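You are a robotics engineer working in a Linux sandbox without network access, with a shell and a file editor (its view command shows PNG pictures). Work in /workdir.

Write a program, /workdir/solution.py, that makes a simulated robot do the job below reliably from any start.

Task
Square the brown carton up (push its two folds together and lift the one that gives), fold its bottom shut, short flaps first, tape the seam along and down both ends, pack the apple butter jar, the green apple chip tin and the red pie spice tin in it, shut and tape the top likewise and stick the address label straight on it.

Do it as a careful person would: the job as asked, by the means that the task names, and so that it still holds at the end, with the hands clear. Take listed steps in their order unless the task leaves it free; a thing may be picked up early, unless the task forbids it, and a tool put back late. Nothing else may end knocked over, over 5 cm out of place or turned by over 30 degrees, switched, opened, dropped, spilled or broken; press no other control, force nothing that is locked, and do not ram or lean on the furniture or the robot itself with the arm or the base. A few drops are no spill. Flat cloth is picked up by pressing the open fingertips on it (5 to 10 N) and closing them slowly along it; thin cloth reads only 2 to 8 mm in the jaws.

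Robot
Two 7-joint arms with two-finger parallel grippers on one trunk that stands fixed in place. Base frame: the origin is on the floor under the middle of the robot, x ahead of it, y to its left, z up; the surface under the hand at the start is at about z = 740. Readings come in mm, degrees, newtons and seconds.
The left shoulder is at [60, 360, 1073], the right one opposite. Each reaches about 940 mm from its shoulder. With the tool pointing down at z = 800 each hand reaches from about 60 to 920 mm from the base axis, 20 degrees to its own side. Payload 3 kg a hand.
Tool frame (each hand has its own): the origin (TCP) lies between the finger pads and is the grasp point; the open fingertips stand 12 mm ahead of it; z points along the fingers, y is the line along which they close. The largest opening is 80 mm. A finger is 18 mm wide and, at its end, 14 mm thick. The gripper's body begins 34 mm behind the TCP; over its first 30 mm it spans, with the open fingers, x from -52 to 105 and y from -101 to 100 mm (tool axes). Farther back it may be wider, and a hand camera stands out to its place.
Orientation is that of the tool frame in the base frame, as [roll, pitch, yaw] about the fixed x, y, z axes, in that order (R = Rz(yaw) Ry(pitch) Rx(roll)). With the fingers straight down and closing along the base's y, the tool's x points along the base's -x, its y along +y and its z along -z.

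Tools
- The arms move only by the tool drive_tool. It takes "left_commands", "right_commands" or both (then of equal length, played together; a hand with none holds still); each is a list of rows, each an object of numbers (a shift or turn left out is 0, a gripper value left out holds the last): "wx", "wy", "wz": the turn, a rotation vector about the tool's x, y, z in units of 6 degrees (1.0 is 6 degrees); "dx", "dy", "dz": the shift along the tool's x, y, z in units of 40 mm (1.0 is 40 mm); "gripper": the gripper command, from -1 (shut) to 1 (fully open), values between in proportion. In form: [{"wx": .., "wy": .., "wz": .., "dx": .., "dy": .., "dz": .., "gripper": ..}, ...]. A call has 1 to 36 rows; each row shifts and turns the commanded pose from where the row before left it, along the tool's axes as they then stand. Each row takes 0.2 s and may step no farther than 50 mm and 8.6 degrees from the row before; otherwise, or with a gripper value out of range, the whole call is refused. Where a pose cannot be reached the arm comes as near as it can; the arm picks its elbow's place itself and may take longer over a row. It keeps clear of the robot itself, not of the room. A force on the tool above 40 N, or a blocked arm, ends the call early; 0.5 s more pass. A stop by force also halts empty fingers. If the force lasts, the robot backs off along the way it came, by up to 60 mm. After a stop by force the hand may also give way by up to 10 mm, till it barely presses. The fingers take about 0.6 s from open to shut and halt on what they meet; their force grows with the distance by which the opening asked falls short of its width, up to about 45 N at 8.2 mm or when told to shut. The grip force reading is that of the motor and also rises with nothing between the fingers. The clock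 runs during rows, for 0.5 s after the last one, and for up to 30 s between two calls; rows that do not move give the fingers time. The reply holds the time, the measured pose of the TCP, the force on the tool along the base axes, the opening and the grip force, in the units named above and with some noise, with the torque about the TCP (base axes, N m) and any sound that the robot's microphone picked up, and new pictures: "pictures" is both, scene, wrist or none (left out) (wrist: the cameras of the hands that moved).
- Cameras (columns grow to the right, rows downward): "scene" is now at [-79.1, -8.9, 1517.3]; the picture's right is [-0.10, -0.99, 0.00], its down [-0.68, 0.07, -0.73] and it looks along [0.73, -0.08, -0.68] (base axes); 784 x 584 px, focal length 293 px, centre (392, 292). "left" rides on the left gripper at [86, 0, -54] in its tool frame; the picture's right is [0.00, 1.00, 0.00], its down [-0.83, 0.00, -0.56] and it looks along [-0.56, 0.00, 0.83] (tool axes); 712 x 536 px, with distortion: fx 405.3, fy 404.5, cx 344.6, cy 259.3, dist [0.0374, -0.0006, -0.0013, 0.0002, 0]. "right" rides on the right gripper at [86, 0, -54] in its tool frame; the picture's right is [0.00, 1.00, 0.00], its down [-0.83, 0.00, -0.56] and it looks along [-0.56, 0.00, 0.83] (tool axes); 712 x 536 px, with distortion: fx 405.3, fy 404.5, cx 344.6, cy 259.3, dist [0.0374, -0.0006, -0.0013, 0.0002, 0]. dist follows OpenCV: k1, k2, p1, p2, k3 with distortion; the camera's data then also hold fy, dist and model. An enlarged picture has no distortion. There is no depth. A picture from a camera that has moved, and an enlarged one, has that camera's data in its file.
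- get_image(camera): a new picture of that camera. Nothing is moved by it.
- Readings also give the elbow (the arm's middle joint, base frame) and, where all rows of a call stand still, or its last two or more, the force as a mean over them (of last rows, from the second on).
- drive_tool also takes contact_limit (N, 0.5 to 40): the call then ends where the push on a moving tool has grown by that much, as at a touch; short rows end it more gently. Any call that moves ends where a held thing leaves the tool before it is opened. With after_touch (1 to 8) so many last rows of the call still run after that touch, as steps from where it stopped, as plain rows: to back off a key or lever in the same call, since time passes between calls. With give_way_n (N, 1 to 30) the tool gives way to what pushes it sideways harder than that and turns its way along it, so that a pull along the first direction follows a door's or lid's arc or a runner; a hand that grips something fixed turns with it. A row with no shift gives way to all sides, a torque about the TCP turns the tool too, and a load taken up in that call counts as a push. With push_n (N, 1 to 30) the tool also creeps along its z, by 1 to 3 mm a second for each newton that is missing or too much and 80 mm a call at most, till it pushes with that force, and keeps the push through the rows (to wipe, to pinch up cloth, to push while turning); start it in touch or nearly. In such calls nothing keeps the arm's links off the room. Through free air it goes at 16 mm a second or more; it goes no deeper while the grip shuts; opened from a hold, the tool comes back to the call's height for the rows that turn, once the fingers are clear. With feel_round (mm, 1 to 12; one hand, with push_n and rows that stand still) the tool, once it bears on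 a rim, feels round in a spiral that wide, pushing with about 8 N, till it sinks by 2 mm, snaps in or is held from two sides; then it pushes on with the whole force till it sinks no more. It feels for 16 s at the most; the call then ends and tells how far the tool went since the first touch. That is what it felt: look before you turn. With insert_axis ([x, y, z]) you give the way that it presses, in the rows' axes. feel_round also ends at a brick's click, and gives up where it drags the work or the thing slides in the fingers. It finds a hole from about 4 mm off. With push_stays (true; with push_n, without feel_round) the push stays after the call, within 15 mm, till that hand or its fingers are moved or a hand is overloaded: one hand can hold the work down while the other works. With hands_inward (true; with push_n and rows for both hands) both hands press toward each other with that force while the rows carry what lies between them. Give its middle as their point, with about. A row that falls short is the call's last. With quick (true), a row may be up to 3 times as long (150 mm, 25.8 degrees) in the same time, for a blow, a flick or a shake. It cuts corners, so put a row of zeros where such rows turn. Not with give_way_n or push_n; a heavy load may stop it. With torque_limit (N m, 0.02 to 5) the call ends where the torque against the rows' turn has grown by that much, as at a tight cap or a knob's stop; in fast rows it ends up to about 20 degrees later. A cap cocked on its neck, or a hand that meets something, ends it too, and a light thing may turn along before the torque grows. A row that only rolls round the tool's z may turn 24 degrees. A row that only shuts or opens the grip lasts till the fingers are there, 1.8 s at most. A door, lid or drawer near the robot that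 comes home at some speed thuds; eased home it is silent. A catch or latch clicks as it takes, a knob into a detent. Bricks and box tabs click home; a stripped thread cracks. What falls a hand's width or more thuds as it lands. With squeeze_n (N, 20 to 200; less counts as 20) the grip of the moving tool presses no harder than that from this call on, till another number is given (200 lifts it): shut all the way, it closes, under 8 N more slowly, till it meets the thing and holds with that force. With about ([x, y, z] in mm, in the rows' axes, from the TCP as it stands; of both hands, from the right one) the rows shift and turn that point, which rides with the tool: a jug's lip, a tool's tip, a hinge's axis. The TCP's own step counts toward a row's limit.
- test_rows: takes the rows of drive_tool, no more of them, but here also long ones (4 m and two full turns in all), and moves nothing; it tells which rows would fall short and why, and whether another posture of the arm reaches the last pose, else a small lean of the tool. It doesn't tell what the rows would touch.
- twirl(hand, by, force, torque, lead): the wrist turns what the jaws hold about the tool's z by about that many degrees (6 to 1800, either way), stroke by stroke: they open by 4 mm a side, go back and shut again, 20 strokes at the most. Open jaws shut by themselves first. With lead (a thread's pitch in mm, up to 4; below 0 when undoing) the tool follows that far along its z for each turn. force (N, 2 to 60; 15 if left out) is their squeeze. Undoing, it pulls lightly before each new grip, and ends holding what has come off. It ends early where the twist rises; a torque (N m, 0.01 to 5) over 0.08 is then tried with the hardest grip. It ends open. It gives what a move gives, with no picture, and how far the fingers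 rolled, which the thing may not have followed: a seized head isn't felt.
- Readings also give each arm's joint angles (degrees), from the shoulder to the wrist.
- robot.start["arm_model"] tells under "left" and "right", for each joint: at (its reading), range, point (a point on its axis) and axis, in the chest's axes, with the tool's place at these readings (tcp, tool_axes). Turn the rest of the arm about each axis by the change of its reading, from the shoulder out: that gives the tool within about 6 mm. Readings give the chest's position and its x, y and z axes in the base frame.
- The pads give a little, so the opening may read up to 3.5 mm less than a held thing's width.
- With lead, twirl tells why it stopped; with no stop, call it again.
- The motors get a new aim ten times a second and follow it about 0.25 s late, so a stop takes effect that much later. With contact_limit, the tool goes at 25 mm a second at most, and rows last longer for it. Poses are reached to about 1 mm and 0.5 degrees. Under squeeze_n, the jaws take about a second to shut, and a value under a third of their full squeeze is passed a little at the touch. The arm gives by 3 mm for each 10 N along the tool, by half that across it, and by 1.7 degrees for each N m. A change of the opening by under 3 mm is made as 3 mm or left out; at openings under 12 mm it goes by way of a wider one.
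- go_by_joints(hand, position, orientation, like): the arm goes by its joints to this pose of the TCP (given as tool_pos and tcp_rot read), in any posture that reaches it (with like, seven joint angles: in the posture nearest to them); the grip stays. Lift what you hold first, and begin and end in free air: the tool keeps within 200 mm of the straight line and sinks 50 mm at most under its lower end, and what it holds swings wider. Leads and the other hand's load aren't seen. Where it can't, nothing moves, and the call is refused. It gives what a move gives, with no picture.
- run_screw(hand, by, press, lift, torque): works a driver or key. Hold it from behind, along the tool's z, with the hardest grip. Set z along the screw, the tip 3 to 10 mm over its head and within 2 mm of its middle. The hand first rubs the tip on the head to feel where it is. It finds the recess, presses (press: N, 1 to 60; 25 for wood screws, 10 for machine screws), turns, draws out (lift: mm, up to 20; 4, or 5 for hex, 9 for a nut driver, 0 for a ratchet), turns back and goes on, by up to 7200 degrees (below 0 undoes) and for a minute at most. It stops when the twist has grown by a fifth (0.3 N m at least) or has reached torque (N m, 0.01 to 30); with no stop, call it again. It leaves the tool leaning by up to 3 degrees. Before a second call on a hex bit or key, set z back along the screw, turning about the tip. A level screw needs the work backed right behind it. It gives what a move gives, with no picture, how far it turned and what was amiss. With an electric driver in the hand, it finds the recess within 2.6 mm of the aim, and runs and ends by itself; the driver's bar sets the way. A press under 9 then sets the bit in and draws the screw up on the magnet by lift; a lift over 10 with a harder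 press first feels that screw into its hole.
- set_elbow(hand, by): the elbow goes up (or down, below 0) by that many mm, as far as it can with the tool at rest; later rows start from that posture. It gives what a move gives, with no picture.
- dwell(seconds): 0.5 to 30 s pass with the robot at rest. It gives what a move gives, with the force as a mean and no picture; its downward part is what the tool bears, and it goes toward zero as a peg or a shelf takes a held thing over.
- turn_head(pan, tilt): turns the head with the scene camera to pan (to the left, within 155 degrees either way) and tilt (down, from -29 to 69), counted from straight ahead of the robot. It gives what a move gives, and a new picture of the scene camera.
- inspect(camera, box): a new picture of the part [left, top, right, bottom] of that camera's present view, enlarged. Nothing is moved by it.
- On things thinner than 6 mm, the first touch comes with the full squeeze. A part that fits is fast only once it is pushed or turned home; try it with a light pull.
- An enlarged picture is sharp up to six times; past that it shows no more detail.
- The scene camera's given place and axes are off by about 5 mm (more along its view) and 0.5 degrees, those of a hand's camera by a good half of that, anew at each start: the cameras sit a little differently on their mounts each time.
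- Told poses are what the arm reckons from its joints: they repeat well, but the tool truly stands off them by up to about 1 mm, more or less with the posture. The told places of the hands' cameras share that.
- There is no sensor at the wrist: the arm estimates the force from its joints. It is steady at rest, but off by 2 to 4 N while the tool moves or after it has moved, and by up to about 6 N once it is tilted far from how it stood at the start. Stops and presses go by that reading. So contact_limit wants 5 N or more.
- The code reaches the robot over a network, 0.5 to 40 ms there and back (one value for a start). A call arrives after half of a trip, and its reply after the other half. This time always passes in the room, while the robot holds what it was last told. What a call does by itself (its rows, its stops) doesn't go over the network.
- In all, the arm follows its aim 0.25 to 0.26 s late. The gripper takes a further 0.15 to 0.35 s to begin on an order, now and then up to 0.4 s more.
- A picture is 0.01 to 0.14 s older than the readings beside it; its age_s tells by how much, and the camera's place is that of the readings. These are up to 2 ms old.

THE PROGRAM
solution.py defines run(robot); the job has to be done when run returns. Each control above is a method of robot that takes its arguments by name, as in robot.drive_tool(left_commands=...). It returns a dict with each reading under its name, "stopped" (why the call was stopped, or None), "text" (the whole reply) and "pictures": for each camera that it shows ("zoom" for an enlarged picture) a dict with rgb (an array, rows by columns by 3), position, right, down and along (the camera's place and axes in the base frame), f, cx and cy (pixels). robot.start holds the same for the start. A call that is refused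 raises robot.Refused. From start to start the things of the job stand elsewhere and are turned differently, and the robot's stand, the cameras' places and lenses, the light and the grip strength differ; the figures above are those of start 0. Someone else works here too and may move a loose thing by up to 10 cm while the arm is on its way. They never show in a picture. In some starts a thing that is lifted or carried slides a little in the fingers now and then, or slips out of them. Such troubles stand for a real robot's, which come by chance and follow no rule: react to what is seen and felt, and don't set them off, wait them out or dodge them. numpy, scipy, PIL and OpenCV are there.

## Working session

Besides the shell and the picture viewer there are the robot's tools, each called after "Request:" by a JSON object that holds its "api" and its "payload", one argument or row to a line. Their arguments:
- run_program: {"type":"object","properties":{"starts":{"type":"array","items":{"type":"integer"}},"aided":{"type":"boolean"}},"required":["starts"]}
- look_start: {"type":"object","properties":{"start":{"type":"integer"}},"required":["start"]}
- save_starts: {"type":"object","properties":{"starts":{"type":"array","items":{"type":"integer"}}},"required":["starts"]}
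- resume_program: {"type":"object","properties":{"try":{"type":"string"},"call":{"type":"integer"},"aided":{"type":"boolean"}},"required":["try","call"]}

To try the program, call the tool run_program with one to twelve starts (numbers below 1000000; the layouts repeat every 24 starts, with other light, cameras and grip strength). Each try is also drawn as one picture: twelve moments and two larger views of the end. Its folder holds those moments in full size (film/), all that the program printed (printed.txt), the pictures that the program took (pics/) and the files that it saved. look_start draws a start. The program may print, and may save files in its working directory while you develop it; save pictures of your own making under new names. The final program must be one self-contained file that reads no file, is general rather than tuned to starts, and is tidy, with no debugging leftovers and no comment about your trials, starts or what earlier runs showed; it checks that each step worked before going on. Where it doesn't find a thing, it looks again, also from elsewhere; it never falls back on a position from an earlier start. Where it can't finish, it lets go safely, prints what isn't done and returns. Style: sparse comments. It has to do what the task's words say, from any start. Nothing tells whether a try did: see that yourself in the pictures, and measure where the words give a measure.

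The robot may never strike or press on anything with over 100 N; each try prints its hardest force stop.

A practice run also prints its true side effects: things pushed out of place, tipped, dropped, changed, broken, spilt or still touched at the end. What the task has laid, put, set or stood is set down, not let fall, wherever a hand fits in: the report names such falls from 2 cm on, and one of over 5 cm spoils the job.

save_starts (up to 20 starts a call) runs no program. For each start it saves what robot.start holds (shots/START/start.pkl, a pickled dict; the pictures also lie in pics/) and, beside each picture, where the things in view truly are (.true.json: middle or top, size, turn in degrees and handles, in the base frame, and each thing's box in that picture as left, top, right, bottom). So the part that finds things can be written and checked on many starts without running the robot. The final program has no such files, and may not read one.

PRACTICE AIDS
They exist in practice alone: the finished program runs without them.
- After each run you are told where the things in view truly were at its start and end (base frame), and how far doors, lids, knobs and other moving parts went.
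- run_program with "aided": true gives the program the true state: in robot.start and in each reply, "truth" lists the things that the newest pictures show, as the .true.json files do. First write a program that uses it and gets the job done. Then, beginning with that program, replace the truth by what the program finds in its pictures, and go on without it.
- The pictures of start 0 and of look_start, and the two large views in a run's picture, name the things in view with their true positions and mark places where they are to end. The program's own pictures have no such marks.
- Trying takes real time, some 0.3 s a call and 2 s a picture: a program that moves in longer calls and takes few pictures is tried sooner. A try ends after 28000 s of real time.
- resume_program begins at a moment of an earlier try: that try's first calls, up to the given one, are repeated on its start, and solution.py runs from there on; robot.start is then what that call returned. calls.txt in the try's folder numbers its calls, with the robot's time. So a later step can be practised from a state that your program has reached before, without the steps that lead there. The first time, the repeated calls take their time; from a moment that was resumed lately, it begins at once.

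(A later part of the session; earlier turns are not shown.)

```bash
cd /workdir && sed -n 262,362p runs/099_start134/log.txt | cut -c1-230; ls runs/099_start134/pics | tail -30
```

```text
192 [433.2] drive put_gun_down:2056>put_gun_down:1472 |r p776.7,-414.7,764.5 F-2.4,0.0,-1.6 o22.0 g42 q-4,50,-0,94,14,24,-36 
193 [434.3] drive put_gun_down:2056>put_gun_down:1473 |r p776.8,-414.8,764.5 F-2.0,0.4,-0.3 o45.8 g0 q-4,51,-1,93,14,24,-35 
194 [436.0] drive put_gun_down:2056>put_gun_down:1474 |r p776.4,-414.3,873.6 F-0.7,1.3,0.7 o45.8 g0 q-2,38,-4,97,14,33,-34 
195 [439.3] drive locate_box:846>home:700 |r p448.9,-449.9,1050.0 F1.0,0.9,-0.4 o45.8 g0 q-4,-25,-9,147,-4,57,-10 
196 [441.0] go_by home:704>swing:680 |l p450.0,449.8,1050.5 F-1.0,-0.8,-0.7 o59.5 g0 q-13,-24,-0,147,-0,57,-12 
197 [441.0] inspe _logged_box:2028>locate_box:848  [609.0, -60.0, 861.0] 1.0 90
      margin locate_standing>locate_box card 0.83 0.7
198 [444.5] drive locate_box:856>look_over:754 |l p523.6,11.8,1150.6 F0.4,0.1,-0.5 o79.4 g0 q7,4,31,103,-2,74,38 
199 [444.5] get_i locate_box:856>look_over:755 back B=90.3 back T=1.6 front B=90.3 left B=90.0 left wall=89.9 right B=90.0 right wall=89.9 [609.0, -60.0, 861.0] 1.0 90
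200 [447.8] drive locate_box:858>home:700 |l p449.9,450.4,1049.5 F0.8,-1.7,0.6 o79.4 g0 q-13,-24,-0,147,0,57,-13 
      box standing [608.5  12.    0.8] [86.  86.3 85.  54.9 90.1]
      locate_standing [85.  86.3 85.  90. ]
      margin taped31 x 0.42 0.08
      taped True
      margin taped12 x 1.15 0.25
      taped True
201 [450.4] drive tape_seam:1648>fully_taped:1631 |l p648.6,132.3,1035.9 F-0.6,0.1,0.4 T0.14,0.02,0.21 o79.4 g0 q8,16,14,103,-5,62,-55 
202 [453.5] drive fully_taped:1632>look_over:754 |l p703.4,10.6,973.0 F-0.2,-0.5,0.1 T0.10,0.20,-0.08 o79.4 g0 q10,41,26,76,-18,66,-126 
203 [453.5] get_i fully_taped:1632>look_over:755 back B=90.3 back T=1.6 front B=90.3 left B=90.0 left wall=89.9 right B=90.0 right wall=89.9 [609.0, -60.0, 861.0] 1.0 90
204 [456.3] drive tape_seam:1648>fully_taped:1633 |l p648.5,132.5,1035.8 F0.6,-0.8,-1.1 T0.01,-0.03,0.14 o79.4 g0 q8,16,15,103,-5,61,-55 
      margin taped12 x 0.82 0.25
      taped True
== tape1 done, call 204, t=456 box [608.5  12.    0.8]
205 [459.0] drive stands_on_end:1660>home:700 |l p450.3,450.0,1049.3 F-0.1,-2.3,0.6 o79.4 g0 q-12,-24,-1,147,0,57,-13 
206 [459.0] inspe tip_on_end:1675>stands_on_end:1661  [609.0, -60.0, 861.0] 1.0 90
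207 [462.4] drive stands_on_end:1661>look_over:754 |l p606.3,144.6,1135.1 F-1.6,-0.1,0.8 o79.4 g0 q11,5,11,103,-1,72,-67 
208 [462.4] get_i stands_on_end:1661>look_over:755 back B=90.3 back T=1.6 front B=90.3 left B=90.0 left wall=89.9 right B=90.0 right wall=89.9 [609.0, -60.0, 861.0] 1.0 90
209 [465.6] drive stands_on_end:1662>home:700 |l p449.7,449.5,1049.9 F-0.3,-0.6,0.1 o79.4 g0 q-11,-24,-2,147,-1,57,-12 
      fit7 [630.6   9.8   0.4  -5.8  -0.6   6.8   2.3] 0.33
      fit7 [607.3  10.3   0.5  -0.1  -0.6   1.7   2.1] 0.91
210 [465.6] inspe _logged_box:2028>locate_box:848  [609.0, -60.0, 861.0] 1.0 90
      margin locate_standing>locate_box card 0.79 0.7
211 [469.2] drive locate_box:856>look_over:754 |l p527.5,9.4,1148.5 F0.8,-1.6,0.5 o79.4 g0 q9,5,29,102,-2,74,39 
212 [469.2] get_i locate_box:856>look_over:755 back B=90.3 front B=90.3 left B=90.0 left wall=89.9 right B=90.0 right wall=89.9 [609.0, -60.0, 861.0] 1.0 90
213 [472.6] drive locate_box:858>home:700 |l p449.7,450.1,1049.9 F-1.2,-1.2,1.1 o79.4 g0 q-12,-24,-1,147,-0,57,-13 
      box standing [613.6  11.6   0.9] [87.9 89.7 89.3 65.7 95.2]
      locate_standing [85.  89.7 85.  12. ]
== tip done, call 213, t=473 box [613.6  11.6   0.9]
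214 [472.6] inspe stand_upright:1704>stands_on_end:1661  [609.0, -60.0, 861.0] 1.0 90
215 [476.0] drive stands_on_end:1661>look_over:754 |l p613.3,146.1,1135.4 F-1.3,-0.3,1.8 o79.4 g0 q10,6,11,101,-1,73,-67 
216 [476.0] get_i stands_on_end:1661>look_over:755 back B=90.3 back T=1.6 front B=90.3 left B=90.0 left wall=89.9 right B=90.0 right wall=89.9 [609.0, -60.0, 861.0] 1.0 90
217 [479.2] drive stands_on_end:1662>home:700 |l p450.2,450.0,1050.4 F-0.6,0.2,0.0 o79.4 g0 q-11,-24,-2,147,-1,58,-12 
      fit7 [630.8  10.1   1.   -6.3  -1.2   7.4   2.9] 0.34
      fit7 [607.1  10.5   0.6  -0.   -0.4   1.7   2. ] 0.91
218 [479.2] inspe _logged_box:2028>locate_box:848  [609.0, -60.0, 861.0] 1.0 90
      margin locate_standing>locate_box card 0.88 0.7
      box standing [606.7  11.8   0.7] [ 1.   0.8  0.   0.9 90.2]
      locate_standing [-2.  0.  4.  0.]
== upright done, call 218, t=479 box [606.7  11.8   0.7]
219 [479.2] inspe _logged_box:2028>locate_box:848  [609.0, -60.0, 861.0] 1.0 90
      margin locate_standing>locate_box card 0.87 0.7
220 [483.2] drive locate_box:856>look_over:754 |l p522.6,11.2,1080.8 F-0.3,-0.6,1.1 o79.4 g0 q9,6,29,111,-3,64,40 
221 [483.2] get_i locate_box:856>look_over:755 back B=90.3 back T=1.6 front B=90.3 left B=90.0 left wall=89.9 right B=90.0 right wall=89.9 [609.0, -60.0, 861.0] 1.0 90
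222 [486.4] drive locate_box:858>home:700 |l p450.3,450.0,1049.9 F-0.8,-0.8,1.1 o79.4 g0 q-12,-24,-1,147,0,57,-13 
      box standing [607.1  12.1   0.7] [ 1.1  1.3  4.   0.8 90.1]
      locate_standing [-8.  0.  0. -2.]
223 [491.0] drive run_stages:2047>spread_long_flaps:1731 |l p607.3,61.9,956.2 F-0.3,-0.1,1.9 o59.5 g0 q17,17,9,116,24,40,-81 |r p609.1,-38.1,954.7 F-1.3,0.9,-0.2 o59.8 g0 q25,19,2,113,26,42,-82 
224 [492.8] drive run_stages:2047>spread_long_flaps:1732 |l p609.9,62.2,928.1 F0.9,-1.4,6.8 o59.5 g0 q13,21,13,116,22,36,-81 |r p611.6,-39.2,927.9 F-0.5,0.3,5.5 o59.8 g0 q26,22,1,113,28,39,-84 STOP stopped in row 7 (left hand): th
!! Trying again: stopped in row 7 (left hand): the force on the tool passed its limit at 40 N (the readings are from after the stop); the commanded pose is now the measured one
225 [494.5] drive run_stages:2047>let_go:716 |l p608.8,82.8,983.2 F0.0,-2.0,1.7 o59.5 g0 q11,14,13,117,22,43,-81 
226 [496.4] drive run_stages:2047>let_go:716 |r p610.6,-59.4,982.5 F-0.8,0.6,0.3 o59.8 g0 q25,16,0,114,26,44,-83 
227 [499.7] drive let_go:719>home:700 |l p449.4,451.0,1047.2 F-0.9,-1.4,-1.3 o59.5 g0 q-15,-24,1,147,1,57,-14 
228 [503.1] drive let_go:719>home:700 |r p449.9,-450.0,1048.4 F0.9,0.9,1.5 o59.8 g0 q-3,-25,-10,147,-5,57,-9 
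229 [503.1] inspe _logged_box:2028>locate_box:848  [610.0, -60.0, 861.0] 1.0 90
      margin locate_standing>locate_box card 0.88 0.7
230 [506.5] drive locate_box:856>look_over:754 |l p524.6,10.6,1078.9 F-0.5,-1.7,1.9 o79.4 g0 q6,6,32,110,-4,64,41 
231 [506.5] get_i locate_box:856>look_over:755 back B=90.3 back T=1.4 front B=90.3 left B=90.0 left wall=89.9 right wall=89.9 [610.0, -60.0, 861.0] 1.0 90
232 [509.8] drive locate_box:858>home:700 |l p449.7,450.4,1050.2 F-0.1,-0.4,0.5 o79.4 g0 q-15,-25,2,147,1,57,-14 
      box standing [608.1  11.8   0.8] [ 1.4  1.1 -1.4  1.  90. ]
      locate_standing [-8.  0. -2. -2.]
233 [513.5] drive run_stages:2047>spread_long_flaps:1731 |l p607.8,60.3,956.8 F-0.6,-1.3,0.0 o59.5 g0 q15,18,11,116,23,40,-81 |r p608.1,-37.1,956.1 F-1.3,-1.1,-0.3 o59.8 g0 q29,19,-2,113,28,42,-84 
234 [515.3] drive run_stages:2047>spread_long_flaps:1732 |l p610.0,60.7,928.2 F0.5,-0.4,6.7 o59.8 g0 q10,21,16,116,21,36,-80 |r p612.0,-38.2,928.0 F0.5,-0.8,5.4 o59.8 g0 q28,22,-0,113,30,39,-86 STOP stopped in row 7 (left hand): t
!! Trying again: stopped in row 7 (left hand): the force on the tool passed its limit at 42 N (the readings are from after the stop); the commanded pose is now the measured one
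235 [517.0] drive run_stages:2047>let_go:716 |l p608.3,81.5,982.6 F0.2,-1.3,2.8 o59.5 g0 q8,14,16,117,21,43,-81 
236 [518.9] drive run_stages:2047>let_go:716 |r p611.2,-58.9,982.4 F-2.0,1.0,-0.2 o59.8 g0 q27,16,-2,114,27,45,-84 
237 [522.4] drive let_go:719>home:700 |l p449.5,450.4,1046.6 F-1.7,-0.9,-0.5 o59.5 g0 q-17,-24,4,148,2,57,-15 
238 [525.9] drive let_go:719>home:700 |r p449.7,-449.6,1049.0 F-0.2,0.8,0.8 o59.8 g0 q0,-25,-12,147,-6,58,-8 
239 [525.9] inspe _logged_box:2028>locate_box:848  [611.0, -60.0, 861.0] 1.0 90
      margin locate_standing>locate_box card 0.88 0.7
240 [529.4] drive locate_box:856>look_over:754 |l p524.3,9.5,1080.0 F0.9,-0.2,-0.2 o79.4 g0 q3,7,35,110,-4,64,41 
241 [529.4] get_i locate_box:856>look_over:755 back B=90.3 back T=1.4 front B=90.3 left B=90.0 left wall=89.9 right wall=89.9 [611.0, -60.0, 861.0] 1.0 90
242 [532.6] drive locate_box:858>home:700 |l p450.2,449.2,1050.9 F-1.2,-1.1,-0.3 o79.4 g0 q-17,-25,4,147,2,57,-14 
      box standing [608.4  11.5   0.9] [ 1.1  1.1 -1.1  1.  90.1]
      locate_standing [-4.  0.  0.  0.]
243 [536.5] drive run_stages:2047>spread_long_flaps:1731 |l p606.4,61.0,955.9 F0.1,-2.2,0.4 o59.5 g0 q13,18,14,116,22,40,-80 |r p609.5,-37.9,956.6 F-0.7,0.1,1.0 o59.8 g0 q29,19,-2,113,28,42,-84 
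244 [538.3] drive run_stages:2047>spread_long_flaps:1732 |l p608.9,61.6,928.2 F-0.1,1.3,5.2 o59.5 g0 q10,21,17,117,20,36,-80 |r p611.7,-39.2,928.0 F-1.9,-0.6,6.1 o59.8 g0 q28,22,-0,113,30,39,-86 STOP stopped in row 7 (left hand): 
!! FAILED spread at call 244: Trouble('stopped in row 7 (left hand): the force on the tool passed its limit at 41 N (the readings are from after the stop); the commanded pose is now the measured one')
Traceback (most recent call last):
  File "solution.py", line 2047, in run_stages
    try: job.attempt(f, tries)
         ~~~~~~~~~~~^^^^^^^^^^
  File "solution.py", line 826, in attempt
    return step(self)
  File "solution.py", line 1732, in spread_long_flaps
    arms.move(*[[at(h, 0, 16)] + [at(h, a) for a in range(-10, -101, -15)] for h in HANDS], step=10, wait=2)
    ~~~~~~~~~^^^^^^^^^^^^^^^^^^^^^^^^^^^^^^^^^^^^^^^^^^^^^^^^^^^^^^^^^^^^^^^^^^^^^^^^^^^^^^^^^^^^^^^^^^^^^^^
  File "solution.py", line 658, in move
    raise Trouble(reply['stopped'])
<run_path>.Trouble: stopped in row 7 (left hand): the force on the tool passed its limit at 41 N (the readings are from after the stop); the commanded pose is now the measured one

236_left.json
236_left.png
240_left.json
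240_left.png
243_zoom.json
243_zoom.png
245_left.json
245_left.png
248_zoom.json
248_zoom.png
250_left.json
250_left.png
252_zoom.json
252_zoom.png
254_left.json
254_left.png
256_zoom.json
256_zoom.png
257_zoom.json
257_zoom.png
259_left.json
259_left.png
268_zoom.json
268_zoom.png
270_left.json
270_left.png
279_zoom.json
279_zoom.png
281_left.json
281_left.png
```

```bash
cd /workdir && cat src/h_close.py src/d_arms.py
```

```text
# ---------------------------------------------------------------- folding the flaps

def locate_standing(job, *guesses, close=False):
    """Finds the standing carton and the angles of its upper flaps, which are like one of the guesses."""
    def shape(p):
        return standing_carton(p[:3], p[3:7], p[7], job.bottom_up)

    above = job.rim() - TABLE + 290 if close else 0
    found, views = job.locate_box('standing', shape, [(*flaps, 90) for flaps in guesses], (6, 6, 6, 6, 4), above)
    job.flaps = V(*(flap_angle(job, views, flap, found[4]) if -25 < angle < 78 else angle for flap, angle in enumerate(found[:4])))
    if job.flaps[[LEFT, RIGHT]].max() > 20:
        job.flaps[[NEAR, FAR]] = SPRUNG[[NEAR, FAR]]
    return views


def flap_angle(job, views, flap, corner):
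    """A folded flap is no part of the outline, so it is found by the sharp lines of its three edges."""
    slopes = [np.dstack(np.gradient(np.log(view.rgb[..., 0] + 20))[::-1]) for view in views]
    edges = (((1, 5), (3, 7)), ((0, 1), (2, 3)), ((4, 5), (6, 7)))

    def sharpness(slope, a, b):
        normal = unit(b - a)[::-1] * V(1, -1)
        lines = a + np.linspace(0.15, 0.85, 20)[:, None] * (b - a) + V(-1, 0, 1)[:, None, None] * normal
        steep = abs(sample(slope, lines) @ normal)
        return (steep / (steep + 0.05)).mean(1).max()

    def match(angle):
        slab = standing_carton(job.box, OPEN + angle, corner, job.bottom_up)[3 * flap + 1]
        return sum(max(sharpness(slope, *view.project(slab[list(ends)])) for ends in faces)
                   for view, slope in zip(views, slopes) for faces in edges)

    return max(range(-40 if flap in (LEFT, RIGHT) else -10, 91, 2), key=match)


def touching(R, point, normal):
    """The pose with axes R whose fingertips touch, at point, a face with that outward normal."""
    return pose(point - R @ V(9 * np.clip(-5 * R[:, 0] @ normal, -1, 1), 0, TIP), R)


def preload(angle):
    return np.interp(angle, (0, 30), (3, 1))


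def fold_short(hand, job, start):
    """Shut fingertips follow a short flap's edge past level: the left hand the near one, the right the far one."""
    arms, sign = job.arms, 1 if hand == 'left' else -1
    inward, side = sign * heading(job.box[2]), sign * heading(job.box[2] + 90)
    hinge = job.on_box(-sign * HALF_LENGTH, sign * 27, job.rim() - 4)
    most = 108 if job.bottom_up else 104

    def edge(angle, dz):
        lean = 0 if hand == 'left' else np.interp(angle, (20, 65), (20, 0))
        R = aim(-cos(lean) * Z - sin(lean) * side, side)
        tip = hinge + (70 * sin(angle) - 4) * inward + (70 * cos(angle) + 1.75 * sin(angle) + dz) * Z + 9 * side
        return pose(tip - R @ V(9, 0, TIP), R)

    start = start if start > 8 else 0
    arms.go(hand, [edge(start, 70), edge(start, 14)], jaws=0, step=30)
    arms.go(hand, edge(start, -preload(start)), step=7, wait=1)
    arms.go(hand, [edge(a, -preload(a)) for a in np.linspace(start + 5, start + 30, 6)], step=6)
    arms.go(hand, [edge(a, -1) for a in np.linspace(start + 40, most, 8)], step=10, wait=3)
    arms.go(hand, [edge(a, 2) for a in np.linspace(most, 50, 5)] + [edge(50, 15)], step=14)
    arms.go(hand, [edge(50, 110), HOME[hand]])


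def long_edge(job, hand, angle, dz):
    """Shut fingertips on the edge of the long flap on that hand's side."""
    inward = heading(job.box[2] + (-90 if hand == 'left' else 90))
    tilt = np.interp(angle, (0, 55), (10 if hand == 'left' else 28, 42))
    R = aim(sin(tilt) * inward - cos(tilt) * Z, -inward)
    along, outer = sin(angle) * inward + cos(angle) * Z, sin(angle) * Z - cos(angle) * inward
    edge = level(job.box, job.rim()) - HALF_WIDTH * inward + 70 * along + (1.75 + 9 * max(0, sin(angle + tilt - 90))) * outer
    return pose(edge + dz * Z - TIP * R[:, 2], R)


def long_arc(job, hand, first, last, steps):
    return [long_edge(job, hand, a, -preload(a)) for a in np.linspace(first, last, steps)]


def leave_long(job, hand):
    arms = job.arms
    arms.go(hand, [long_edge(job, hand, a, 3) for a in np.linspace(90, 35, 5)] + [long_edge(job, hand, 35, 40)], step=14)
    arms.go(hand, [long_edge(job, hand, 20, 100), HOME[hand]])


def fold_right_long(job, start):
    """The left hand keeps both short flaps down until the long one is over them."""
    arms, left, start = job.arms, heading(job.box[2] + 90), start - 3.5

    def hold(dz):
        return pose(job.on_box(0, 38, job.rim() - 4 + TIP + dz), down(job.box[2] + 90))

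    over = long_edge(job, 'right', start, 20)
    arms.move([hold(150), hold(55)], [shifted(over, 70 * Z - 60 * left), over], jaws={'left': 80, 'right': 0}, step=30)
    arms.go('left', hold(1), step=8, wait=1)
    arms.go('right', long_arc(job, 'right', start, start, 1), step=7, wait=2)
    arms.go('right', long_arc(job, 'right', start + 5, 40, 9), step=7)
    arms.go('left', [hold(30), shifted(hold(90), 4 * left), shifted(hold(170), 60 * left), HOME['left']], step=30)
    arms.go('right', long_arc(job, 'right', 48, 91, 6), step=9, wait=3)
    leave_long(job, 'right')


def fold_left_long(job, start):
    arms, start = job.arms, start - 1
    arms.go('left', [long_edge(job, 'left', start, 80), long_edge(job, 'left', start, 14)], jaws=0, step=30)
    arms.go('left', long_arc(job, 'left', start, start, 1), step=7, wait=1)
    arms.go('left', long_arc(job, 'left', start + 5, 30, 7) + long_arc(job, 'left', 40, 91, 6), step=9, wait=3)
    leave_long(job, 'left')


def fold_flaps(job):
    """The short flaps first. Each one springs back to about its rest angle until tape holds it."""
    order = ((NEAR, partial(fold_short, 'left'), 57), (FAR, partial(fold_short, 'right'), 57),
             (RIGHT, fold_right_long, 41), (LEFT, fold_left_long, 41))
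    locate_standing(job, job.flaps, close=True)
    for k, (flap, fold, rest) in enumerate(order):
        if any(job.flaps[later] > angle - 16 for later, _, angle in order[k:]):
            continue
        before = job.flaps.copy()
        fold(job, before[flap])
        job.flaps[flap] = rest
        locate_standing(job, job.flaps, before, close=True)
        if job.flaps[flap] <= rest - 16:
            raise Trouble('a flap has not stayed folded')


# ---------------------------------------------------------------- the arms

SHOULDER = V(60, -360, 1073)  # the right one; the left arm and its joint angles are its mirror image
LOWEST = V(-164, -99, -164, 6, -164, -33, -209)
HIGHEST = V(164, 99, 164, 174, 164, 179, 119)
HOME = {'left': pose((450, 450, 1050), down(180)), 'right': pose((450, -450, 1050), down(180))}
ASIDE = pose((280, -740, 1150), down(120))  # where the right hand waits while the left one works on its side
HOME_JOINTS = V(-13, -25, 0, 147, 0, 58, -13)
GIVE = 0.45  # mm that the arm yields for each newton
TIP = 12  # from the TCP to the fingertips


def postures(hand, T):
    """The elbow-up joint angles that reach T, and how far each set stays from its limits."""
    def dot(a, b):
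        return (a * b).sum(-1, keepdims=True)

    def angle(a, b, axis):
        return np.arctan2(dot(np.cross(a, b), axis), dot(a, b))

    if hand == 'left':
        T = np.diag([1, -1, 1, 1]) @ T @ np.diag([1, -1, 1, 1])
    q7 = np.radians(np.arange(LOWEST[6], HIGHEST[6], 3))[:, None]
    x, y, z = T[:3, :3].T
    offset = np.sin(q7) * y - np.cos(q7) * x
    wrist = T[:3, 3] - 210.4 * z - 88 * offset
    back = SHOULDER - wrist
    span, upper, fore = np.sqrt(dot(back, back)), math.hypot(316, 82.5), math.hypot(384, 82.5)
    found = []
    with np.errstate(invalid='ignore'):
        q4 = (2 * math.pi - math.atan2(316, 82.5) - math.atan2(384, 82.5)
              - np.arccos((upper ** 2 + fore ** 2 - span ** 2) / (2 * upper * fore)))
        off_line = np.arccos((fore ** 2 + span ** 2 - upper ** 2) / (2 * fore * span)) + math.atan2(82.5, 384)
        spread = np.arccos(-np.cos(off_line) * span / np.hypot(dot(back, z), dot(back, offset)))
        for side in (1, -1):
            q6 = (np.arctan2(dot(back, offset), dot(back, z)) + side * spread + math.pi / 2) % math.tau - math.pi / 2
            forearm = np.cos(q6) * z + np.sin(q6) * offset
            inward = unit(back - dot(back, forearm) * forearm)
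            upper_arm, elbow_axis = np.cos(q4) * forearm - np.sin(q4) * inward, np.cross(forearm, inward)
            lean = np.where(upper_arm[:, :1] < 0, -1, 1)
            q1 = np.arctan2(lean * upper_arm[:, 1:2], lean * upper_arm[:, :1])
            q3 = angle(np.hstack([-np.sin(q1), np.cos(q1), 0 * q1]), elbow_axis, upper_arm)
            q5 = angle(elbow_axis, np.cross(offset, z), forearm)
            found.append(np.degrees(np.hstack([q1, lean * np.arccos(upper_arm[:, 2:]), q3, q4, q5, q6, q7])))
    q = np.vstack(found)
    q = q[np.isfinite(q).all(1)]
    q = q[(abs(q[:, 1]) < 92) & (abs(q[:, 2]) < 110)]
    return q, np.minimum(np.minimum(q - LOWEST, HIGHEST - q).min(1), q[:, 3] - 30)


def leeway(hand, *poses):
    """Degrees to the nearest joint limit at the worst of the poses, in postures like the usual one."""
    def best(q, margin):
        return margin[(abs(q[:, 2]) < 45) & (abs(q[:, 4]) < 100)].max(initial=-1)
    return min(best(*postures(hand, T)) for T in poses)


def wrist_over(hand, T):
    """The leeway and the joint angles of the best posture with the wrist turned over and the elbow out."""
    return max(((margin, q.tolist()) for q, margin in zip(*postures(hand, T)) if q[4] < -60 and min(q[1], q[2]) > 0),
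               default=(-90, HOME_JOINTS))


class Arms:
    def __init__(self, robot):
        self.robot, self.last, self.heard = robot, robot.start, Counter()
        self.aimed = {hand: self.pose(hand) for hand in HANDS}

    def pose(self, hand):
        turn = Rotation.from_euler('xyz', self.last[hand + '_tcp_rot'], degrees=True)
        return pose(self.last[hand + '_tool_pos'], turn.as_matrix())

    def force(self, hand):
        return V(*self.last[hand + '_force'])

    def opening(self, hand):
        return self.last[hand + '_opening']

    def squeeze(self, hand):
        return self.last[hand + '_grasp_force']

    def joints(self, hand):
        return V(*self.last[hand + '_joint angles'])

    def call(self, name, **arguments):
        try:
            self.last = getattr(self.robot, name)(**arguments)
        except self.robot.Refused as refusal:
            raise OutOfReach(f'the robot refused a move ({refusal})') from None
        self.heard.update(re.findall(r'\b(?:rip|snap)\b', self.last['text']))
        return self.last

    def sync(self, *hands):
        for hand in hands or HANDS:
            self.aimed[hand] = self.pose(hand)

    def rows(self, ways, step, turn):
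        """Rows of equal number that take each hand through its poses."""
        rows, now = {hand: [] for hand in ways}, dict(self.aimed)
        for leg in range(max(map(len, ways.values()))):
            goal = {hand: way[leg] if leg < len(way) else now[hand] for hand, way in ways.items()}
            gaps = [gap(now[hand], goal[hand]) for hand in ways]
            n = max(1, math.ceil(max(max(mm / step, degrees / turn) for mm, degrees in gaps) - 1e-6))
            for hand in ways:
                path = [between(now[hand], goal[hand], k / n) for k in range(n + 1)]
                for A, B in zip(path, path[1:]):
                    D = inverse(A) @ B
                    values = [*D[:3, 3] / 40, *Rotation.from_matrix(D[:3, :3]).as_rotvec(degrees=True) / 6]
                    rows[hand].append(dict(zip(('dx', 'dy', 'dz', 'wx', 'wy', 'wz'), map(float, values))))
            now.update(goal)
        return rows, now

    def move(self, left=None, right=None, step=40, turn=8, jaws=None, wait=0, **options):
        """Takes one or both hands through poses, at most step mm and turn degrees in a row.

        Returns whether a contact_limit ended the move; any other stop is trouble.
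        """
        jaws = jaws or {}
        ways = {hand: [] for hand in jaws}
        for hand, way in zip(HANDS, (left, right)):
            if way is not None:
                ways[hand] = [way] if isinstance(way, np.ndarray) else list(way)
        rows, goal = self.rows(ways, step, turn)
        for hand in ways:
            rows[hand] += [{'dx': 0.0} for _ in range(max(wait, 0 if rows[hand] else 1))]
            if hand in jaws:
                rows[hand][0]['gripper'] = float(np.clip(jaws[hand] / 40 - 1, -1, 1))
        for first in range(0, len(rows[hand]), 36):
            reply = self.call('drive_tool', **{h + '_commands': rows[h][first:first + 36] for h in ways}, **options)
            if 'out of reach' in reply['text']:
                self.sync(*ways)
                raise OutOfReach('a pose was out of reach')
            if reply['stopped']:
                self.sync(*ways)
                if 'contact_limit' not in options:
                    raise Trouble(reply['stopped'])
                return True
        for hand in ways:
            along = goal[hand][:3, 2]
            crept = (self.pose(hand) - goal[hand])[:3, 3] @ along + GIVE * options.get('push_n', 0)
            self.aimed[hand] = shifted(goal[hand], crept * along) if 'push_n' in options else goal[hand]
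        return False

    def go(self, hand, way, jaws=None, **options):
        return self.move(**{hand: way}, jaws=None if jaws is None else {hand: jaws}, **options)

    def grip(self, hand, opening, wait=2):
        self.move(jaws={hand: opening}, wait=wait)
        return self.opening(hand)

    def reaches(self, hand, way):
        rows, _ = self.rows({hand: way}, 60, 20)
        return 'fall short' not in self.robot.test_rows(**{hand + '_commands': rows[hand]})['text']

    def swing(self, hand, T, like):
        """Goes through free air to T, into the posture nearest to those joint angles."""
        orientation = Rotation.from_matrix(T[:3, :3]).as_euler('xyz', degrees=True)
        reply = self.call('go_by_joints', hand=hand, position=T[:3, 3].tolist(), orientation=orientation.tolist(),
                          like=[float(q) for q in like])
        self.sync(hand)
        if reply['stopped']:
            raise Trouble(reply['stopped'])

    def home(self, *hands):
        """Rises clear of the work and goes to the side, where the head camera sees past the arm."""
        def away(hand):
            return max(gap(self.pose(hand), HOME[hand])) > 4

        hands, ways = hands or HANDS, {}
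        for hand in filter(away, hands):
            T = self.aimed[hand]
            if apart(T[:3, 3], HOME[hand][:3, 3]) > 20 and T[2, 3] < 1010:
                ways[hand] = [pose(level(T[:3, 3], 1020), T[:3, :3])]
            if abs(self.joints(hand)[4]) < 75:
                ways[hand] = ways.get(hand, []) + [HOME[hand]]
        if ways:
            with contextlib.suppress(OutOfReach):
                self.move(**ways, wait=1)
            self.sync(*ways)
        for hand in hands:
            if away(hand) or abs(self.joints(hand) - HOME_JOINTS).max() > 30:
                self.swing(hand, HOME[hand], HOME_JOINTS)

    def let_go(self):
        """Sets down whatever a hand holds, opens both and takes them clear, as far as they will go."""
        self.sync()
        for hand in HANDS:
            with contextlib.suppress(Trouble):
                T = self.aimed[hand]
                if self.squeeze(hand) > 12 and self.opening(hand) > 1.2:
                    self.go(hand, pose(level(T[:3, 3], TABLE + 35), T[:3, :3]), step=5, contact_limit=6)
                    self.grip(hand, self.opening(hand) + 20)
                if apart(T[:3, 3], HOME[hand][:3, 3]) > 20:
                    self.go(hand, shifted(self.aimed[hand], -60 * T[:3, 2]), step=10)
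        for hand in HANDS:
            with contextlib.suppress(Trouble):
                self.home(hand)
```

```bash
cd /workdir && grep -n "left the\|Trying\|FAILED\|find_gun\|thud" runs/099_start186/log.txt | cut -c1-260 | head -40; tail -40 runs/099_start186/log.txt | cut -c1-200; ls runs/099_start186/pics | tail -22
```

```text
15:      margin search>find_gun red 0.83 0.6
218:      margin search>find_gun red 0.83 0.6
231:161 [354.3] drive tape_seam:1643>run_tape:1567 |r p714.9,-89.2,1150.6 F-0.8,-0.4,0.7 T-0.06,-0.16,-0.33 o0.0 g25 q15,24,-9,92,84,81,64 STOP stopped in row 5 (right hand): the held thing left the tool; the commanded pose is now the measured one heard: thud
233:!! Trying again: stopped in row 5 (right hand): the held thing left the tool; the commanded pose is now the measured one
245:      margin search>find_gun red 0.00 0.6
247:      margin search>find_gun red 0.00 0.6
250:      margin search>find_gun red 0.00 0.6
253:      margin search>find_gun red 0.00 0.6
256:      margin search>find_gun red 0.00 0.6
257:!! Trying again: the tape gun is not to be seen
261:      margin search>find_gun red 0.00 0.6
263:      margin search>find_gun red 0.00 0.6
266:      margin search>find_gun red 0.00 0.6
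269:      margin search>find_gun red 0.00 0.6
272:      margin search>find_gun red 0.00 0.6
273:!! Trying again: the tape gun is not to be seen
277:      margin search>find_gun red 0.00 0.6
279:      margin search>find_gun red 0.00 0.6
282:      margin search>find_gun red 0.00 0.6
285:      margin search>find_gun red 0.00 0.6
288:      margin search>find_gun red 0.00 0.6
289:!! Trying again: the tape gun is not to be seen
300:      margin search>find_gun red 0.00 0.6
302:      margin search>find_gun red 0.00 0.6
305:      margin search>find_gun red 0.00 0.6
308:      margin search>find_gun red 0.00 0.6
311:      margin search>find_gun red 0.00 0.6
312:!! Trying again: the tape gun is not to be seen
316:      margin search>find_gun red 0.00 0.6
318:      margin search>find_gun red 0.00 0.6
321:      margin search>find_gun red 0.00 0.6
324:      margin search>find_gun red 0.00 0.6
327:      margin search>find_gun red 0.00 0.6
328:!! Trying again: the tape gun is not to be seen
332:      margin search>find_gun red 0.00 0.6
334:      margin search>find_gun red 0.00 0.6
337:      margin search>find_gun red 0.00 0.6
340:      margin search>find_gun red 0.00 0.6
343:      margin search>find_gun red 0.00 0.6
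344:!! FAILED tape1 at call 231: Trouble('the tape gun is not to be seen')
221 [433.2] get_i search:793>look_over:755 back B=51.5 front B=51.4 front T=1.0 left B=87.0 left wall=89.8 right B=87.0 right wall=89.8 [612.0, -62.0, 861.0] 1.0 90
      margin search>find_gun red 0.00 0.6
!! Trying again: the tape gun is not to be seen
222 [435.0] drive tape_seam:1640>let_go:716 |r p541.1,-1.1,1123.9 F0.9,0.9,-0.4 T-0.22,-0.05,-0.24 o79.6 g0 q23,8,14,101,-2,72,38 
223 [438.9] drive let_go:719>home:700 |r p452.0,-449.6,1049.3 F0.2,0.6,-0.5 o79.6 g0 q3,-25,-15,147,-8,58,-7 
224 [438.9] inspe search:789>zoom_across:751 back B=51.5 [612.0, -62.0, 861.0] 1.0 90
      margin search>find_gun red 0.00 0.6
225 [438.9] inspe search:789>zoom_across:751 back B=51.5 [612.0, -62.0, 861.0] 1.0 90
      margin search>find_gun red 0.00 0.6
226 [441.4] drive search:793>look_over:754 |r p541.9,-500.1,1066.0 F-2.0,0.8,0.1 o79.6 g0 q4,-8,-19,128,-3,59,-14 
227 [441.4] get_i search:793>look_over:755 back B=51.5 [612.0, -62.0, 861.0] 1.0 90
      margin search>find_gun red 0.00 0.6
228 [443.9] drive search:793>look_over:754 |r p540.6,-249.8,1066.4 F-0.7,0.3,-0.5 o79.6 g0 q15,-9,-2,130,-0,59,13 
229 [443.9] get_i search:793>look_over:755 back B=51.5 front B=51.4 front T=1.0 left B=87.0 left wall=89.8 right B=87.0 right wall=89.8 [612.0, -62.0, 861.0] 1.0 90
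      margin search>find_gun red 0.00 0.6
230 [446.4] drive search:793>look_over:754 |r p540.6,-0.7,1066.6 F-1.6,1.5,-0.7 o79.6 g0 q26,9,11,108,-2,63,38 
231 [446.4] get_i search:793>look_over:755 back B=51.5 front B=51.4 front T=1.0 left B=87.0 left wall=89.8 right B=87.0 right wall=89.8 [612.0, -62.0, 861.0] 1.0 90
      margin search>find_gun red 0.00 0.6
!! FAILED tape1 at call 231: Trouble('the tape gun is not to be seen')
Traceback (most recent call last):
  File "solution.py", line 2047, in run_stages
    try: job.attempt(f, tries)
         ~~~~~~~~~~~^^^^^^^^^^
  File "solution.py", line 826, in attempt
    return step(self)
  File "solution.py", line 1640, in tape_seam
    job.attempt(take_gun)
    ~~~~~~~~~~~^^^^^^^^^^
  File "solution.py", line 826, in attempt
    return step(self)
  File "solution.py", line 1448, in take_gun
    locate_gun(job)
    ~~~~~~~~~~^^^^^
  File "solution.py", line 1402, in locate_gun
    job.gun = job.eyes.search('tape gun', find_gun, 'right')
              ~~~~~~~~~~~~~~~^^^^^^^^^^^^^^^^^^^^^^^^^^^^^^^
  File "solution.py", line 797, in search
    raise Trouble(f'the {name} is not to be seen')
<run_path>.Trouble: the tape gun is not to be seen

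246_right.json
246_right.png
249_zoom.json
249_zoom.png
250_zoom.json
250_zoom.png
252_right.json
252_right.png
254_right.json
254_right.png
256_right.json
256_right.png
260_zoom.json
260_zoom.png
261_zoom.json
261_zoom.png
263_right.json
263_right.png
265_right.json
265_right.png
267_right.json
267_right.png
```

```bash
cd /workdir && cat src/b_things.py src/e_sight.py; sed -n 150,298p src/c_eyes.py
```

```text
# ---------------------------------------------------------------- the things

HALF_LENGTH, HALF_WIDTH, CARD = 101.7, 71.7, 3.4
LONG_HINGE, SHORT_HINGE, FLAP = 51.0, 47.3, 70.3
FAR, LEFT, NEAR, RIGHT = range(4)
OPEN, SPREAD, SPRUNG, SHUT = V(0, 0, 0, 0), V(0, -48, 0, -48), V(85, 41, 85, 41), V(90, 90, 90, 90)
LABEL_Z = TABLE + 75

# along: its place on the carton's length; tilt: how the hand leans to keep off the short flaps
Good = namedtuple('Good', 'name colour body_colour radius height lid_radius lid_height along tilt')
GOODS = (Good('apple butter jar', 'gold', 'warm', 26, 66, 24.5, 13, 64, -19),
         Good('green apple chip tin', 'green', 'green', 27, 70, 27, 24, -55, 35),
         Good('red pie spice tin', 'red', 'red', 22, 55, 22, 22, 5, 3))
OPEN_CARTON = namedtuple('Obstacle', 'radius height')(140, 175)


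def carton(corner=90, plus=OPEN, minus=OPEN):
    """Walls and flaps as slabs about the carton's middle: x along the long walls, z through the tube.

    corner is the angle between the walls. plus and minus give how far the flaps at either end of z
    are folded in, for the walls at +x, +y, -x and -y.
    """
    slant = 70 * heading(corner)
    corners = [100 * X - slant, 100 * X + slant, -100 * X + slant, -100 * X - slant]
    slabs = []
    for i in range(4):
        a, b = corners[i], corners[(i + 1) % 4]
        along, half = unit(b - a), np.linalg.norm(b - a) / 2
        out = np.cross(along, Z)
        middle = (a + b) / 2 + out * CARD / 2
        hinge = LONG_HINGE if i % 2 else SHORT_HINGE
        skin = (-CARD / 2, CARD / 2)
        slabs.append(middle + block((-half, half), skin, (-hinge, hinge)) @ np.array([along, out, Z]))
        for up, folded in ((Z, plus[i]), (-Z, minus[i])):
            axes = np.array([along, cos(folded) * out + sin(folded) * up, cos(folded) * up - sin(folded) * out])
            slabs.append(middle + hinge * up + block((3 - half, half - 3), skin, (0, FLAP)) @ axes)
    return slabs


def placed(T, solids):
    return [carry(T, solid) for solid in solids]


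def lying_carton(place, corner):
    """On a long wall; place gives the tube's middle and the way from the left fold to the right one."""
    return placed(standing(place, TABLE + CARD + 70 * sin(corner)) @ pose(R=rot(X, 90)), carton(corner))


def flat_carton(place):
    return lying_carton(place, 2)


def standing_carton(place, flaps, corner, bottom_up):
    """Bottom up, it stands on its open top flaps; else on its shut bottom."""
    z = TABLE + LONG_HINGE + (FLAP if bottom_up else CARD / 2)
    return placed(standing(place, z), carton(corner, flaps, OPEN if bottom_up else SHUT))


def carton_on_end(place, flaps):
    """Standing on a short wall, its shut bottom ahead."""
    return placed(standing(place, TABLE + HALF_LENGTH + CARD / 2) @ pose(R=rot(Y, 90)), carton(90, SHUT, flaps))


def lid(good, place):
    return [drum(place, good.lid_radius, (TABLE + good.height - good.lid_height, TABLE + good.height - 0.5))]


def fallen_frame(good, place):
    """place gives the middle of a good that lies on its side, and the way from its lid to its foot."""
    return standing(place, TABLE + good.radius) @ pose(good.height / 2 * X, rot(Y, -90))


def fallen_good(good, place):
    """Its parts on either side of the paper band."""
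    top = drum((0, 0), good.lid_radius, (0.6 * good.height, good.height - 0.5))
    return placed(fallen_frame(good, place), [top, drum((0, 0), good.radius, (1, 13))])


def gun_frame(place):
    """x runs from the handle to the roller, y to the side of the roll."""
    return standing(place, TABLE + 29)


def gun_red_parts(place):
    handle = np.vstack([block((-150.5, -18.5), (-24.6, -12.2), (-14, 10)), block((-146.5, -22.5), (-28.6, -8.2), (-14, 10)),
                        block((-146.5, -22.5), (-24.6, -12.2), (-18, 14))])
    return placed(gun_frame(place), [handle, drum((37.1, 9), 37.6, (24,))])


def label_sheet(place):
    return placed(standing(place, LABEL_Z), [block((-57, 57), (-38, 38), (0,))])


def feeder(label):
    return placed(standing(label), [block((-34, 86), (-59, 59), (0, LABEL_Z - TABLE))])


# ---------------------------------------------------------------- looking

def camera_over(point, height, back, azimuth=180):
    """A hand pose whose camera is that far above the table and looks at the point from that azimuth."""
    return pose(level(point, TABLE + height - 54) + (back - 86) * heading(azimuth), down(azimuth))


class Eyes:
    def __init__(self, arms):
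        self.arms = arms
        self.lenses = {'scene': Lens(6, 0.6), 'left': Lens(3, 0.35), 'right': Lens(3, 0.35)}
        self.wide = self.table = None

    def look(self, camera):
        return View(self.arms.robot.get_image(camera=camera)['pictures'][camera], self.lenses[camera])

    def zoom(self, points):
        """An enlarged picture from the head that takes in these points."""
        uv = self.wide.project(points)
        size = self.wide.size
        half = size * np.clip((np.ptp(uv, axis=0) / size).max(), 1 / 6, 1) / 2
        middle = np.clip((uv.min(0) + uv.max(0)) / 2, half, size - half)
        reply = self.arms.robot.inspect(camera='scene', box=[*(middle - half).tolist(), *(middle + half).tolist()])
        return View(reply['pictures']['zoom'], self.lenses['scene'])

    def zoom_at(self, point, radius, height=0):
        return self.zoom(level(point) + block((-radius, radius), (-radius, radius), (0, height)))

    def zoom_across(self, right, left):
        return self.zoom(block((self.table.front - 20, self.table.front + 560), (right, left), (TABLE,)))

    def look_over(self, hand, point, height, back, azimuth=180):
        self.arms.go(hand, camera_over(point, height, back, azimuth), jaws=80, wait=2)
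        return self.look(hand)

    def survey(self):
        """Finds the table and the flat carton, and uses the carton to true up all three cameras."""
        for pan, tilt in ((0, 45), (0, 52), (8, 40)):
            reply = self.arms.call('turn_head', pan=pan, tilt=tilt)
            self.wide = View(reply['pictures']['scene'], self.lenses['scene'])
            self.table = find_table(self.wide)
            place = find_flat_carton(self.wide, self.table)
            if place is not None:
                break
        else:
            raise Trouble('the flat carton is not to be seen')
        views = [self.zoom_at(place, 210)]
        around = Plan((self.table.front + 10, place[0] + 200), (place[1] - 350, place[1] + 350), TABLE, 8).points
        for hand, side in (('left', 105), ('right', 255)):
            views += [self.look_over(hand, place, 360, 200, azimuth) for azimuth in (180, side)]
            views[-2].learn_grey(around.reshape(-1, 3))
            self.arms.home(hand)
        lenses = list(self.lenses.values())
        place, share = fit(flat_carton, place, views, 'card', (28, 14, 6, 3, 3, 3), lenses, slack=3)
        if share < 0.7:
            for lens in lenses:
                lens.error = np.zeros(6)
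            raise Trouble('the cameras do not agree on where the carton lies')
        self.table = find_table(self.wide)
        return place

    def search(self, name, finder, hand):
        """Looks for a thing with the head, and then from above with that hand."""
        table, side = self.table, 1 if hand == 'left' else -1
        self.arms.home()
        halves = [(-150, table.left), (table.left - 1300, 0)][::side]
        for half in halves:
            place = finder(self.zoom_across(*half), table)
            if place is not None:
                return place
        for y in (500, 250, 0):
            place = finder(self.look_over(hand, (min(table.front + 230, 760), side * y), 380, 230), table)
            if place is not None:
                self.arms.home(hand)
                return place
        raise Trouble(f'the {name} is not to be seen')
    def points(self, corners):
        return self.view.project(corners[self.i] * (1 - self.t) + corners[self.j] * self.t)

    def misfit(self, corners):
        return ((self.points(corners) - self.edge) * self.normal).sum(1)[self.keep] / self.scale


def fit(shape, start, views, colour, reaches=(14, 6, 3, 2), lenses=(), doubt=30, slack=1.2):
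    """Fits the parameters of shape, and the errors of the given lenses, to its outline in the views.

    Returns the parameters and the share of the outline that matches within slack mm, in the worst view.
    """
    n, tones = len(start), [view.tone(colour) for view in views]
    prior = np.concatenate([start, np.zeros(6 * len(lenses))])
    doubts = np.concatenate([np.broadcast_to(doubt, n)] + [lens.doubt for lens in lenses])
    p = np.concatenate([start] + [lens.error for lens in lenses])

    def corners(q):
        for k, lens in enumerate(lenses):
            lens.error = q[n + 6 * k:n + 6 * k + 6]
        return np.vstack(shape(q[:n]))

    def misfit(q):
        points = corners(q)
        return np.concatenate([outline.misfit(points) for outline in outlines])

    for reach in reaches:
        outlines = [Outline(view, tone, shape(p[:n]), reach) for view, tone in zip(views, tones)]
        r = misfit(p)
        J = np.column_stack([(misfit(p + 0.05 * axis) - r) / 0.05 for axis in np.eye(len(p))])
        step = np.zeros(len(p))
        for width in np.geomspace(reach, reach / 4, 5):
            weighted = J.T * (0.4 / (1 + ((r + J @ step) / width) ** 2))
            step = np.linalg.solve(weighted @ J + np.diag(doubts ** -2.0), -weighted @ r - (p - prior) / doubts ** 2)
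        p = p + step
        points = corners(p)
    return p[:n], min((abs(o.misfit(points)) < slack + 0.7 / o.scale).sum() / o.count for o in outlines)


def best_fit(shape, starts, view, colour, least, **options):
    fits = [fit(shape, start, [view], colour, **options) for start in starts]
    place, share = max(fits, key=lambda f: f[1], default=(None, 0))
    return place if share >= least else None


def share_of(view, colour, points):
    return float(sample(view.tone(colour), view.project(points)[None]).mean())


# ---------------------------------------------------------------- finding things

Table = namedtuple('Table', 'front left leaflet')


def find_table(view):
    view.learn_grey(Plan((560, 800), (-560, 480), TABLE, 8).points.reshape(-1, 3))
    plan = Plan((200, 1150), (-700, 900), TABLE, 4)
    bare = plan.tone(view, 'table') > 0.5
    under = (bare[:, abs(plan.ys) < 400].mean(1) < 0.06) & (plan.xs < 640)
    front = plan.xs[under].max(initial=plan.xs[0]) + 8
    strip = bare[(plan.xs > max(front + 10, 400)) & (plan.xs < 740)].mean(0) > 0.3
    off = np.convolve(strip, np.ones(20), 'full')[19:] == 0
    left = plan.ys[np.argmax(off & (plan.ys > 350))] - 4
    behind = (plan.points[..., 0] > front + 250) & (plan.points[..., 0] < front + 620) & (abs(plan.points[..., 1]) < 450)
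    sheets = plan.blobs((plan.tone(view, 'paper') > 0.5) & behind, 8000, 20, 12)
    leaflet = cv2.convexHull(sheets[0].astype(np.float32))[:, 0] if sheets else None
    return Table(front, left, leaflet)


def table_plan(table, z):
    return Plan((table.front - 70, table.front + 600), (table.left - 1320, table.left + 10), z)


def find_flat_carton(view, table):
    """The slots between the upper layer's flaps lie nearer to the left fold, which tells the ends apart."""
    def slots(place):
        across = [*range(-110, -60, 3), *range(60, 110, 3)]
        points = carry(standing(place, TABLE + 12), block(range(-44, -15), across, (0,))).reshape(29, -1, 3)
        shades = sample(view.rgb[..., 0], view.project(points)).mean(1)
        return 1 - shades.min() / (np.median(shades) + 1)

    plan = table_plan(table, TABLE + 9)
    card = (plan.tone(view, 'card') > 0.5) & (plan.points[..., 0] > table.front - 15)
    for blob in plan.blobs(card, 45000, 30, 10)[:2]:
        middle, azimuth, _, _ = rectangle(blob)
        starts = [V(*middle, wrap(azimuth + turn)) for turn in (0, 90, 180, 270)]
        fits = [fit(flat_carton, start, [view], 'card', (25, 14, 6, 3, 2)) for start in starts]
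        place, share = max(fits, key=lambda f: min(f[1], 0.5) + slots(f[0]))
        if share > 0.4 and slots(place) > 0.07:
            return place
    return None


def find_good(view, table, good, gun):
    """Its place (x, y) if it stands, or (x, y, azimuth) if it has fallen over."""
    def patches(z, least, opening):
        plan = table_plan(table, TABLE + z)
        middles = [blob.mean(0) for blob in plan.blobs(plan.tone(view, good.colour) > 0.5, least, opening)]
        return [p for p in middles if apart(p, gun) > 170][:5]

    def band(T, z, colour):
        facing = azimuth_of(carry(inverse(T), view.told[:3, 3]))
        return share_of(view, colour, carry(T, [good.radius * heading(facing + a) + z * Z for a in range(-40, 41, 10)]))

    def banded(place):
        T, depth = fallen_frame(good, place), good.lid_height - 4.5
        lid_first = band(T, good.height - depth, good.colour) > band(T, depth, good.colour) + 0.3
        return lid_first and band(T, 8, good.body_colour) > band(T, 24, good.body_colour) + 0.2

    upright = best_fit(partial(lid, good), patches(good.height - 8, 900, 14), view, good.colour, 0.6, slack=1.8)
    if upright is not None and band(pose(level(upright)), 8, good.body_colour) > 0.3:
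        return upright
    starts = [V(*p + 20 * heading(a)[:2], a) for p in patches(good.radius + 10, 200, 6)[:3] for a in range(0, 360, 30)]
    fits = [fit(partial(fallen_good, good), start, [view], good.body_colour, (20, 12, 6, 3, 2)) for start in starts]
    place, share = max((f for f in fits if banded(f[0])), key=lambda f: f[1], default=(None, 0))
    return place if share > (0.5 if upright is None else 0.7) else upright


def find_gun(view, table):
    plan = table_plan(table, TABLE + 50)
    blobs = plan.blobs(plan.tone(view, 'red') > 0.5, 1500, 8)[:6]
    starts = []
    for hub in blobs:
        for handle in blobs:
            way = hub.mean(0) - handle.mean(0)
            if 100 < np.linalg.norm(way) < 165 and rectangle(handle)[2] > 100:
                azimuth = azimuth_of(way) + wrap(rectangle(handle)[1] - azimuth_of(way), 180)
                starts.append(V(*(hub.mean(0) - (rot(Z, azimuth) @ V(37, 9, 0))[:2]), azimuth))
    return best_fit(gun_red_parts, starts, view, 'red', 0.6)


def find_label(view, table):
    """The label's middle and the azimuth from its free end to the end that lies on the feeder."""
    def on_feeder(place):
        return view.tone('dark')[silhouette(view, feeder(place)) > silhouette(view, label_sheet(place))].mean()

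    plan = table_plan(table, LABEL_Z)
    dark, white = plan.tone(view, 'dark') > 0.5, plan.tone(view, 'white')
    for blob in plan.blobs(dark & (plan.points[..., 0] > table.front + 5), 3000, 8, 6)[:4]:
        hull = cv2.convexHull(blob.astype(np.float32))
        if cv2.contourArea(hull) > 35000:
            continue
        near = np.linalg.norm(plan.points[..., :2] - hull[:, 0].mean(0), axis=-1) < 130
        for sheet in plan.blobs(near & (white > 0.85 * np.percentile(white[near], 95)), 4000, 10, 14)[:1]:
            middle, azimuth, _, _ = rectangle(sheet)
            place = best_fit(label_sheet, [V(*middle, azimuth)], view, 'white', 0.6, reaches=(5, 3, 2))
            if place is not None:
                return max((V(*place[:2], wrap(place[2] + turn)) for turn in (0, 180)), key=on_feeder)
    return None
```

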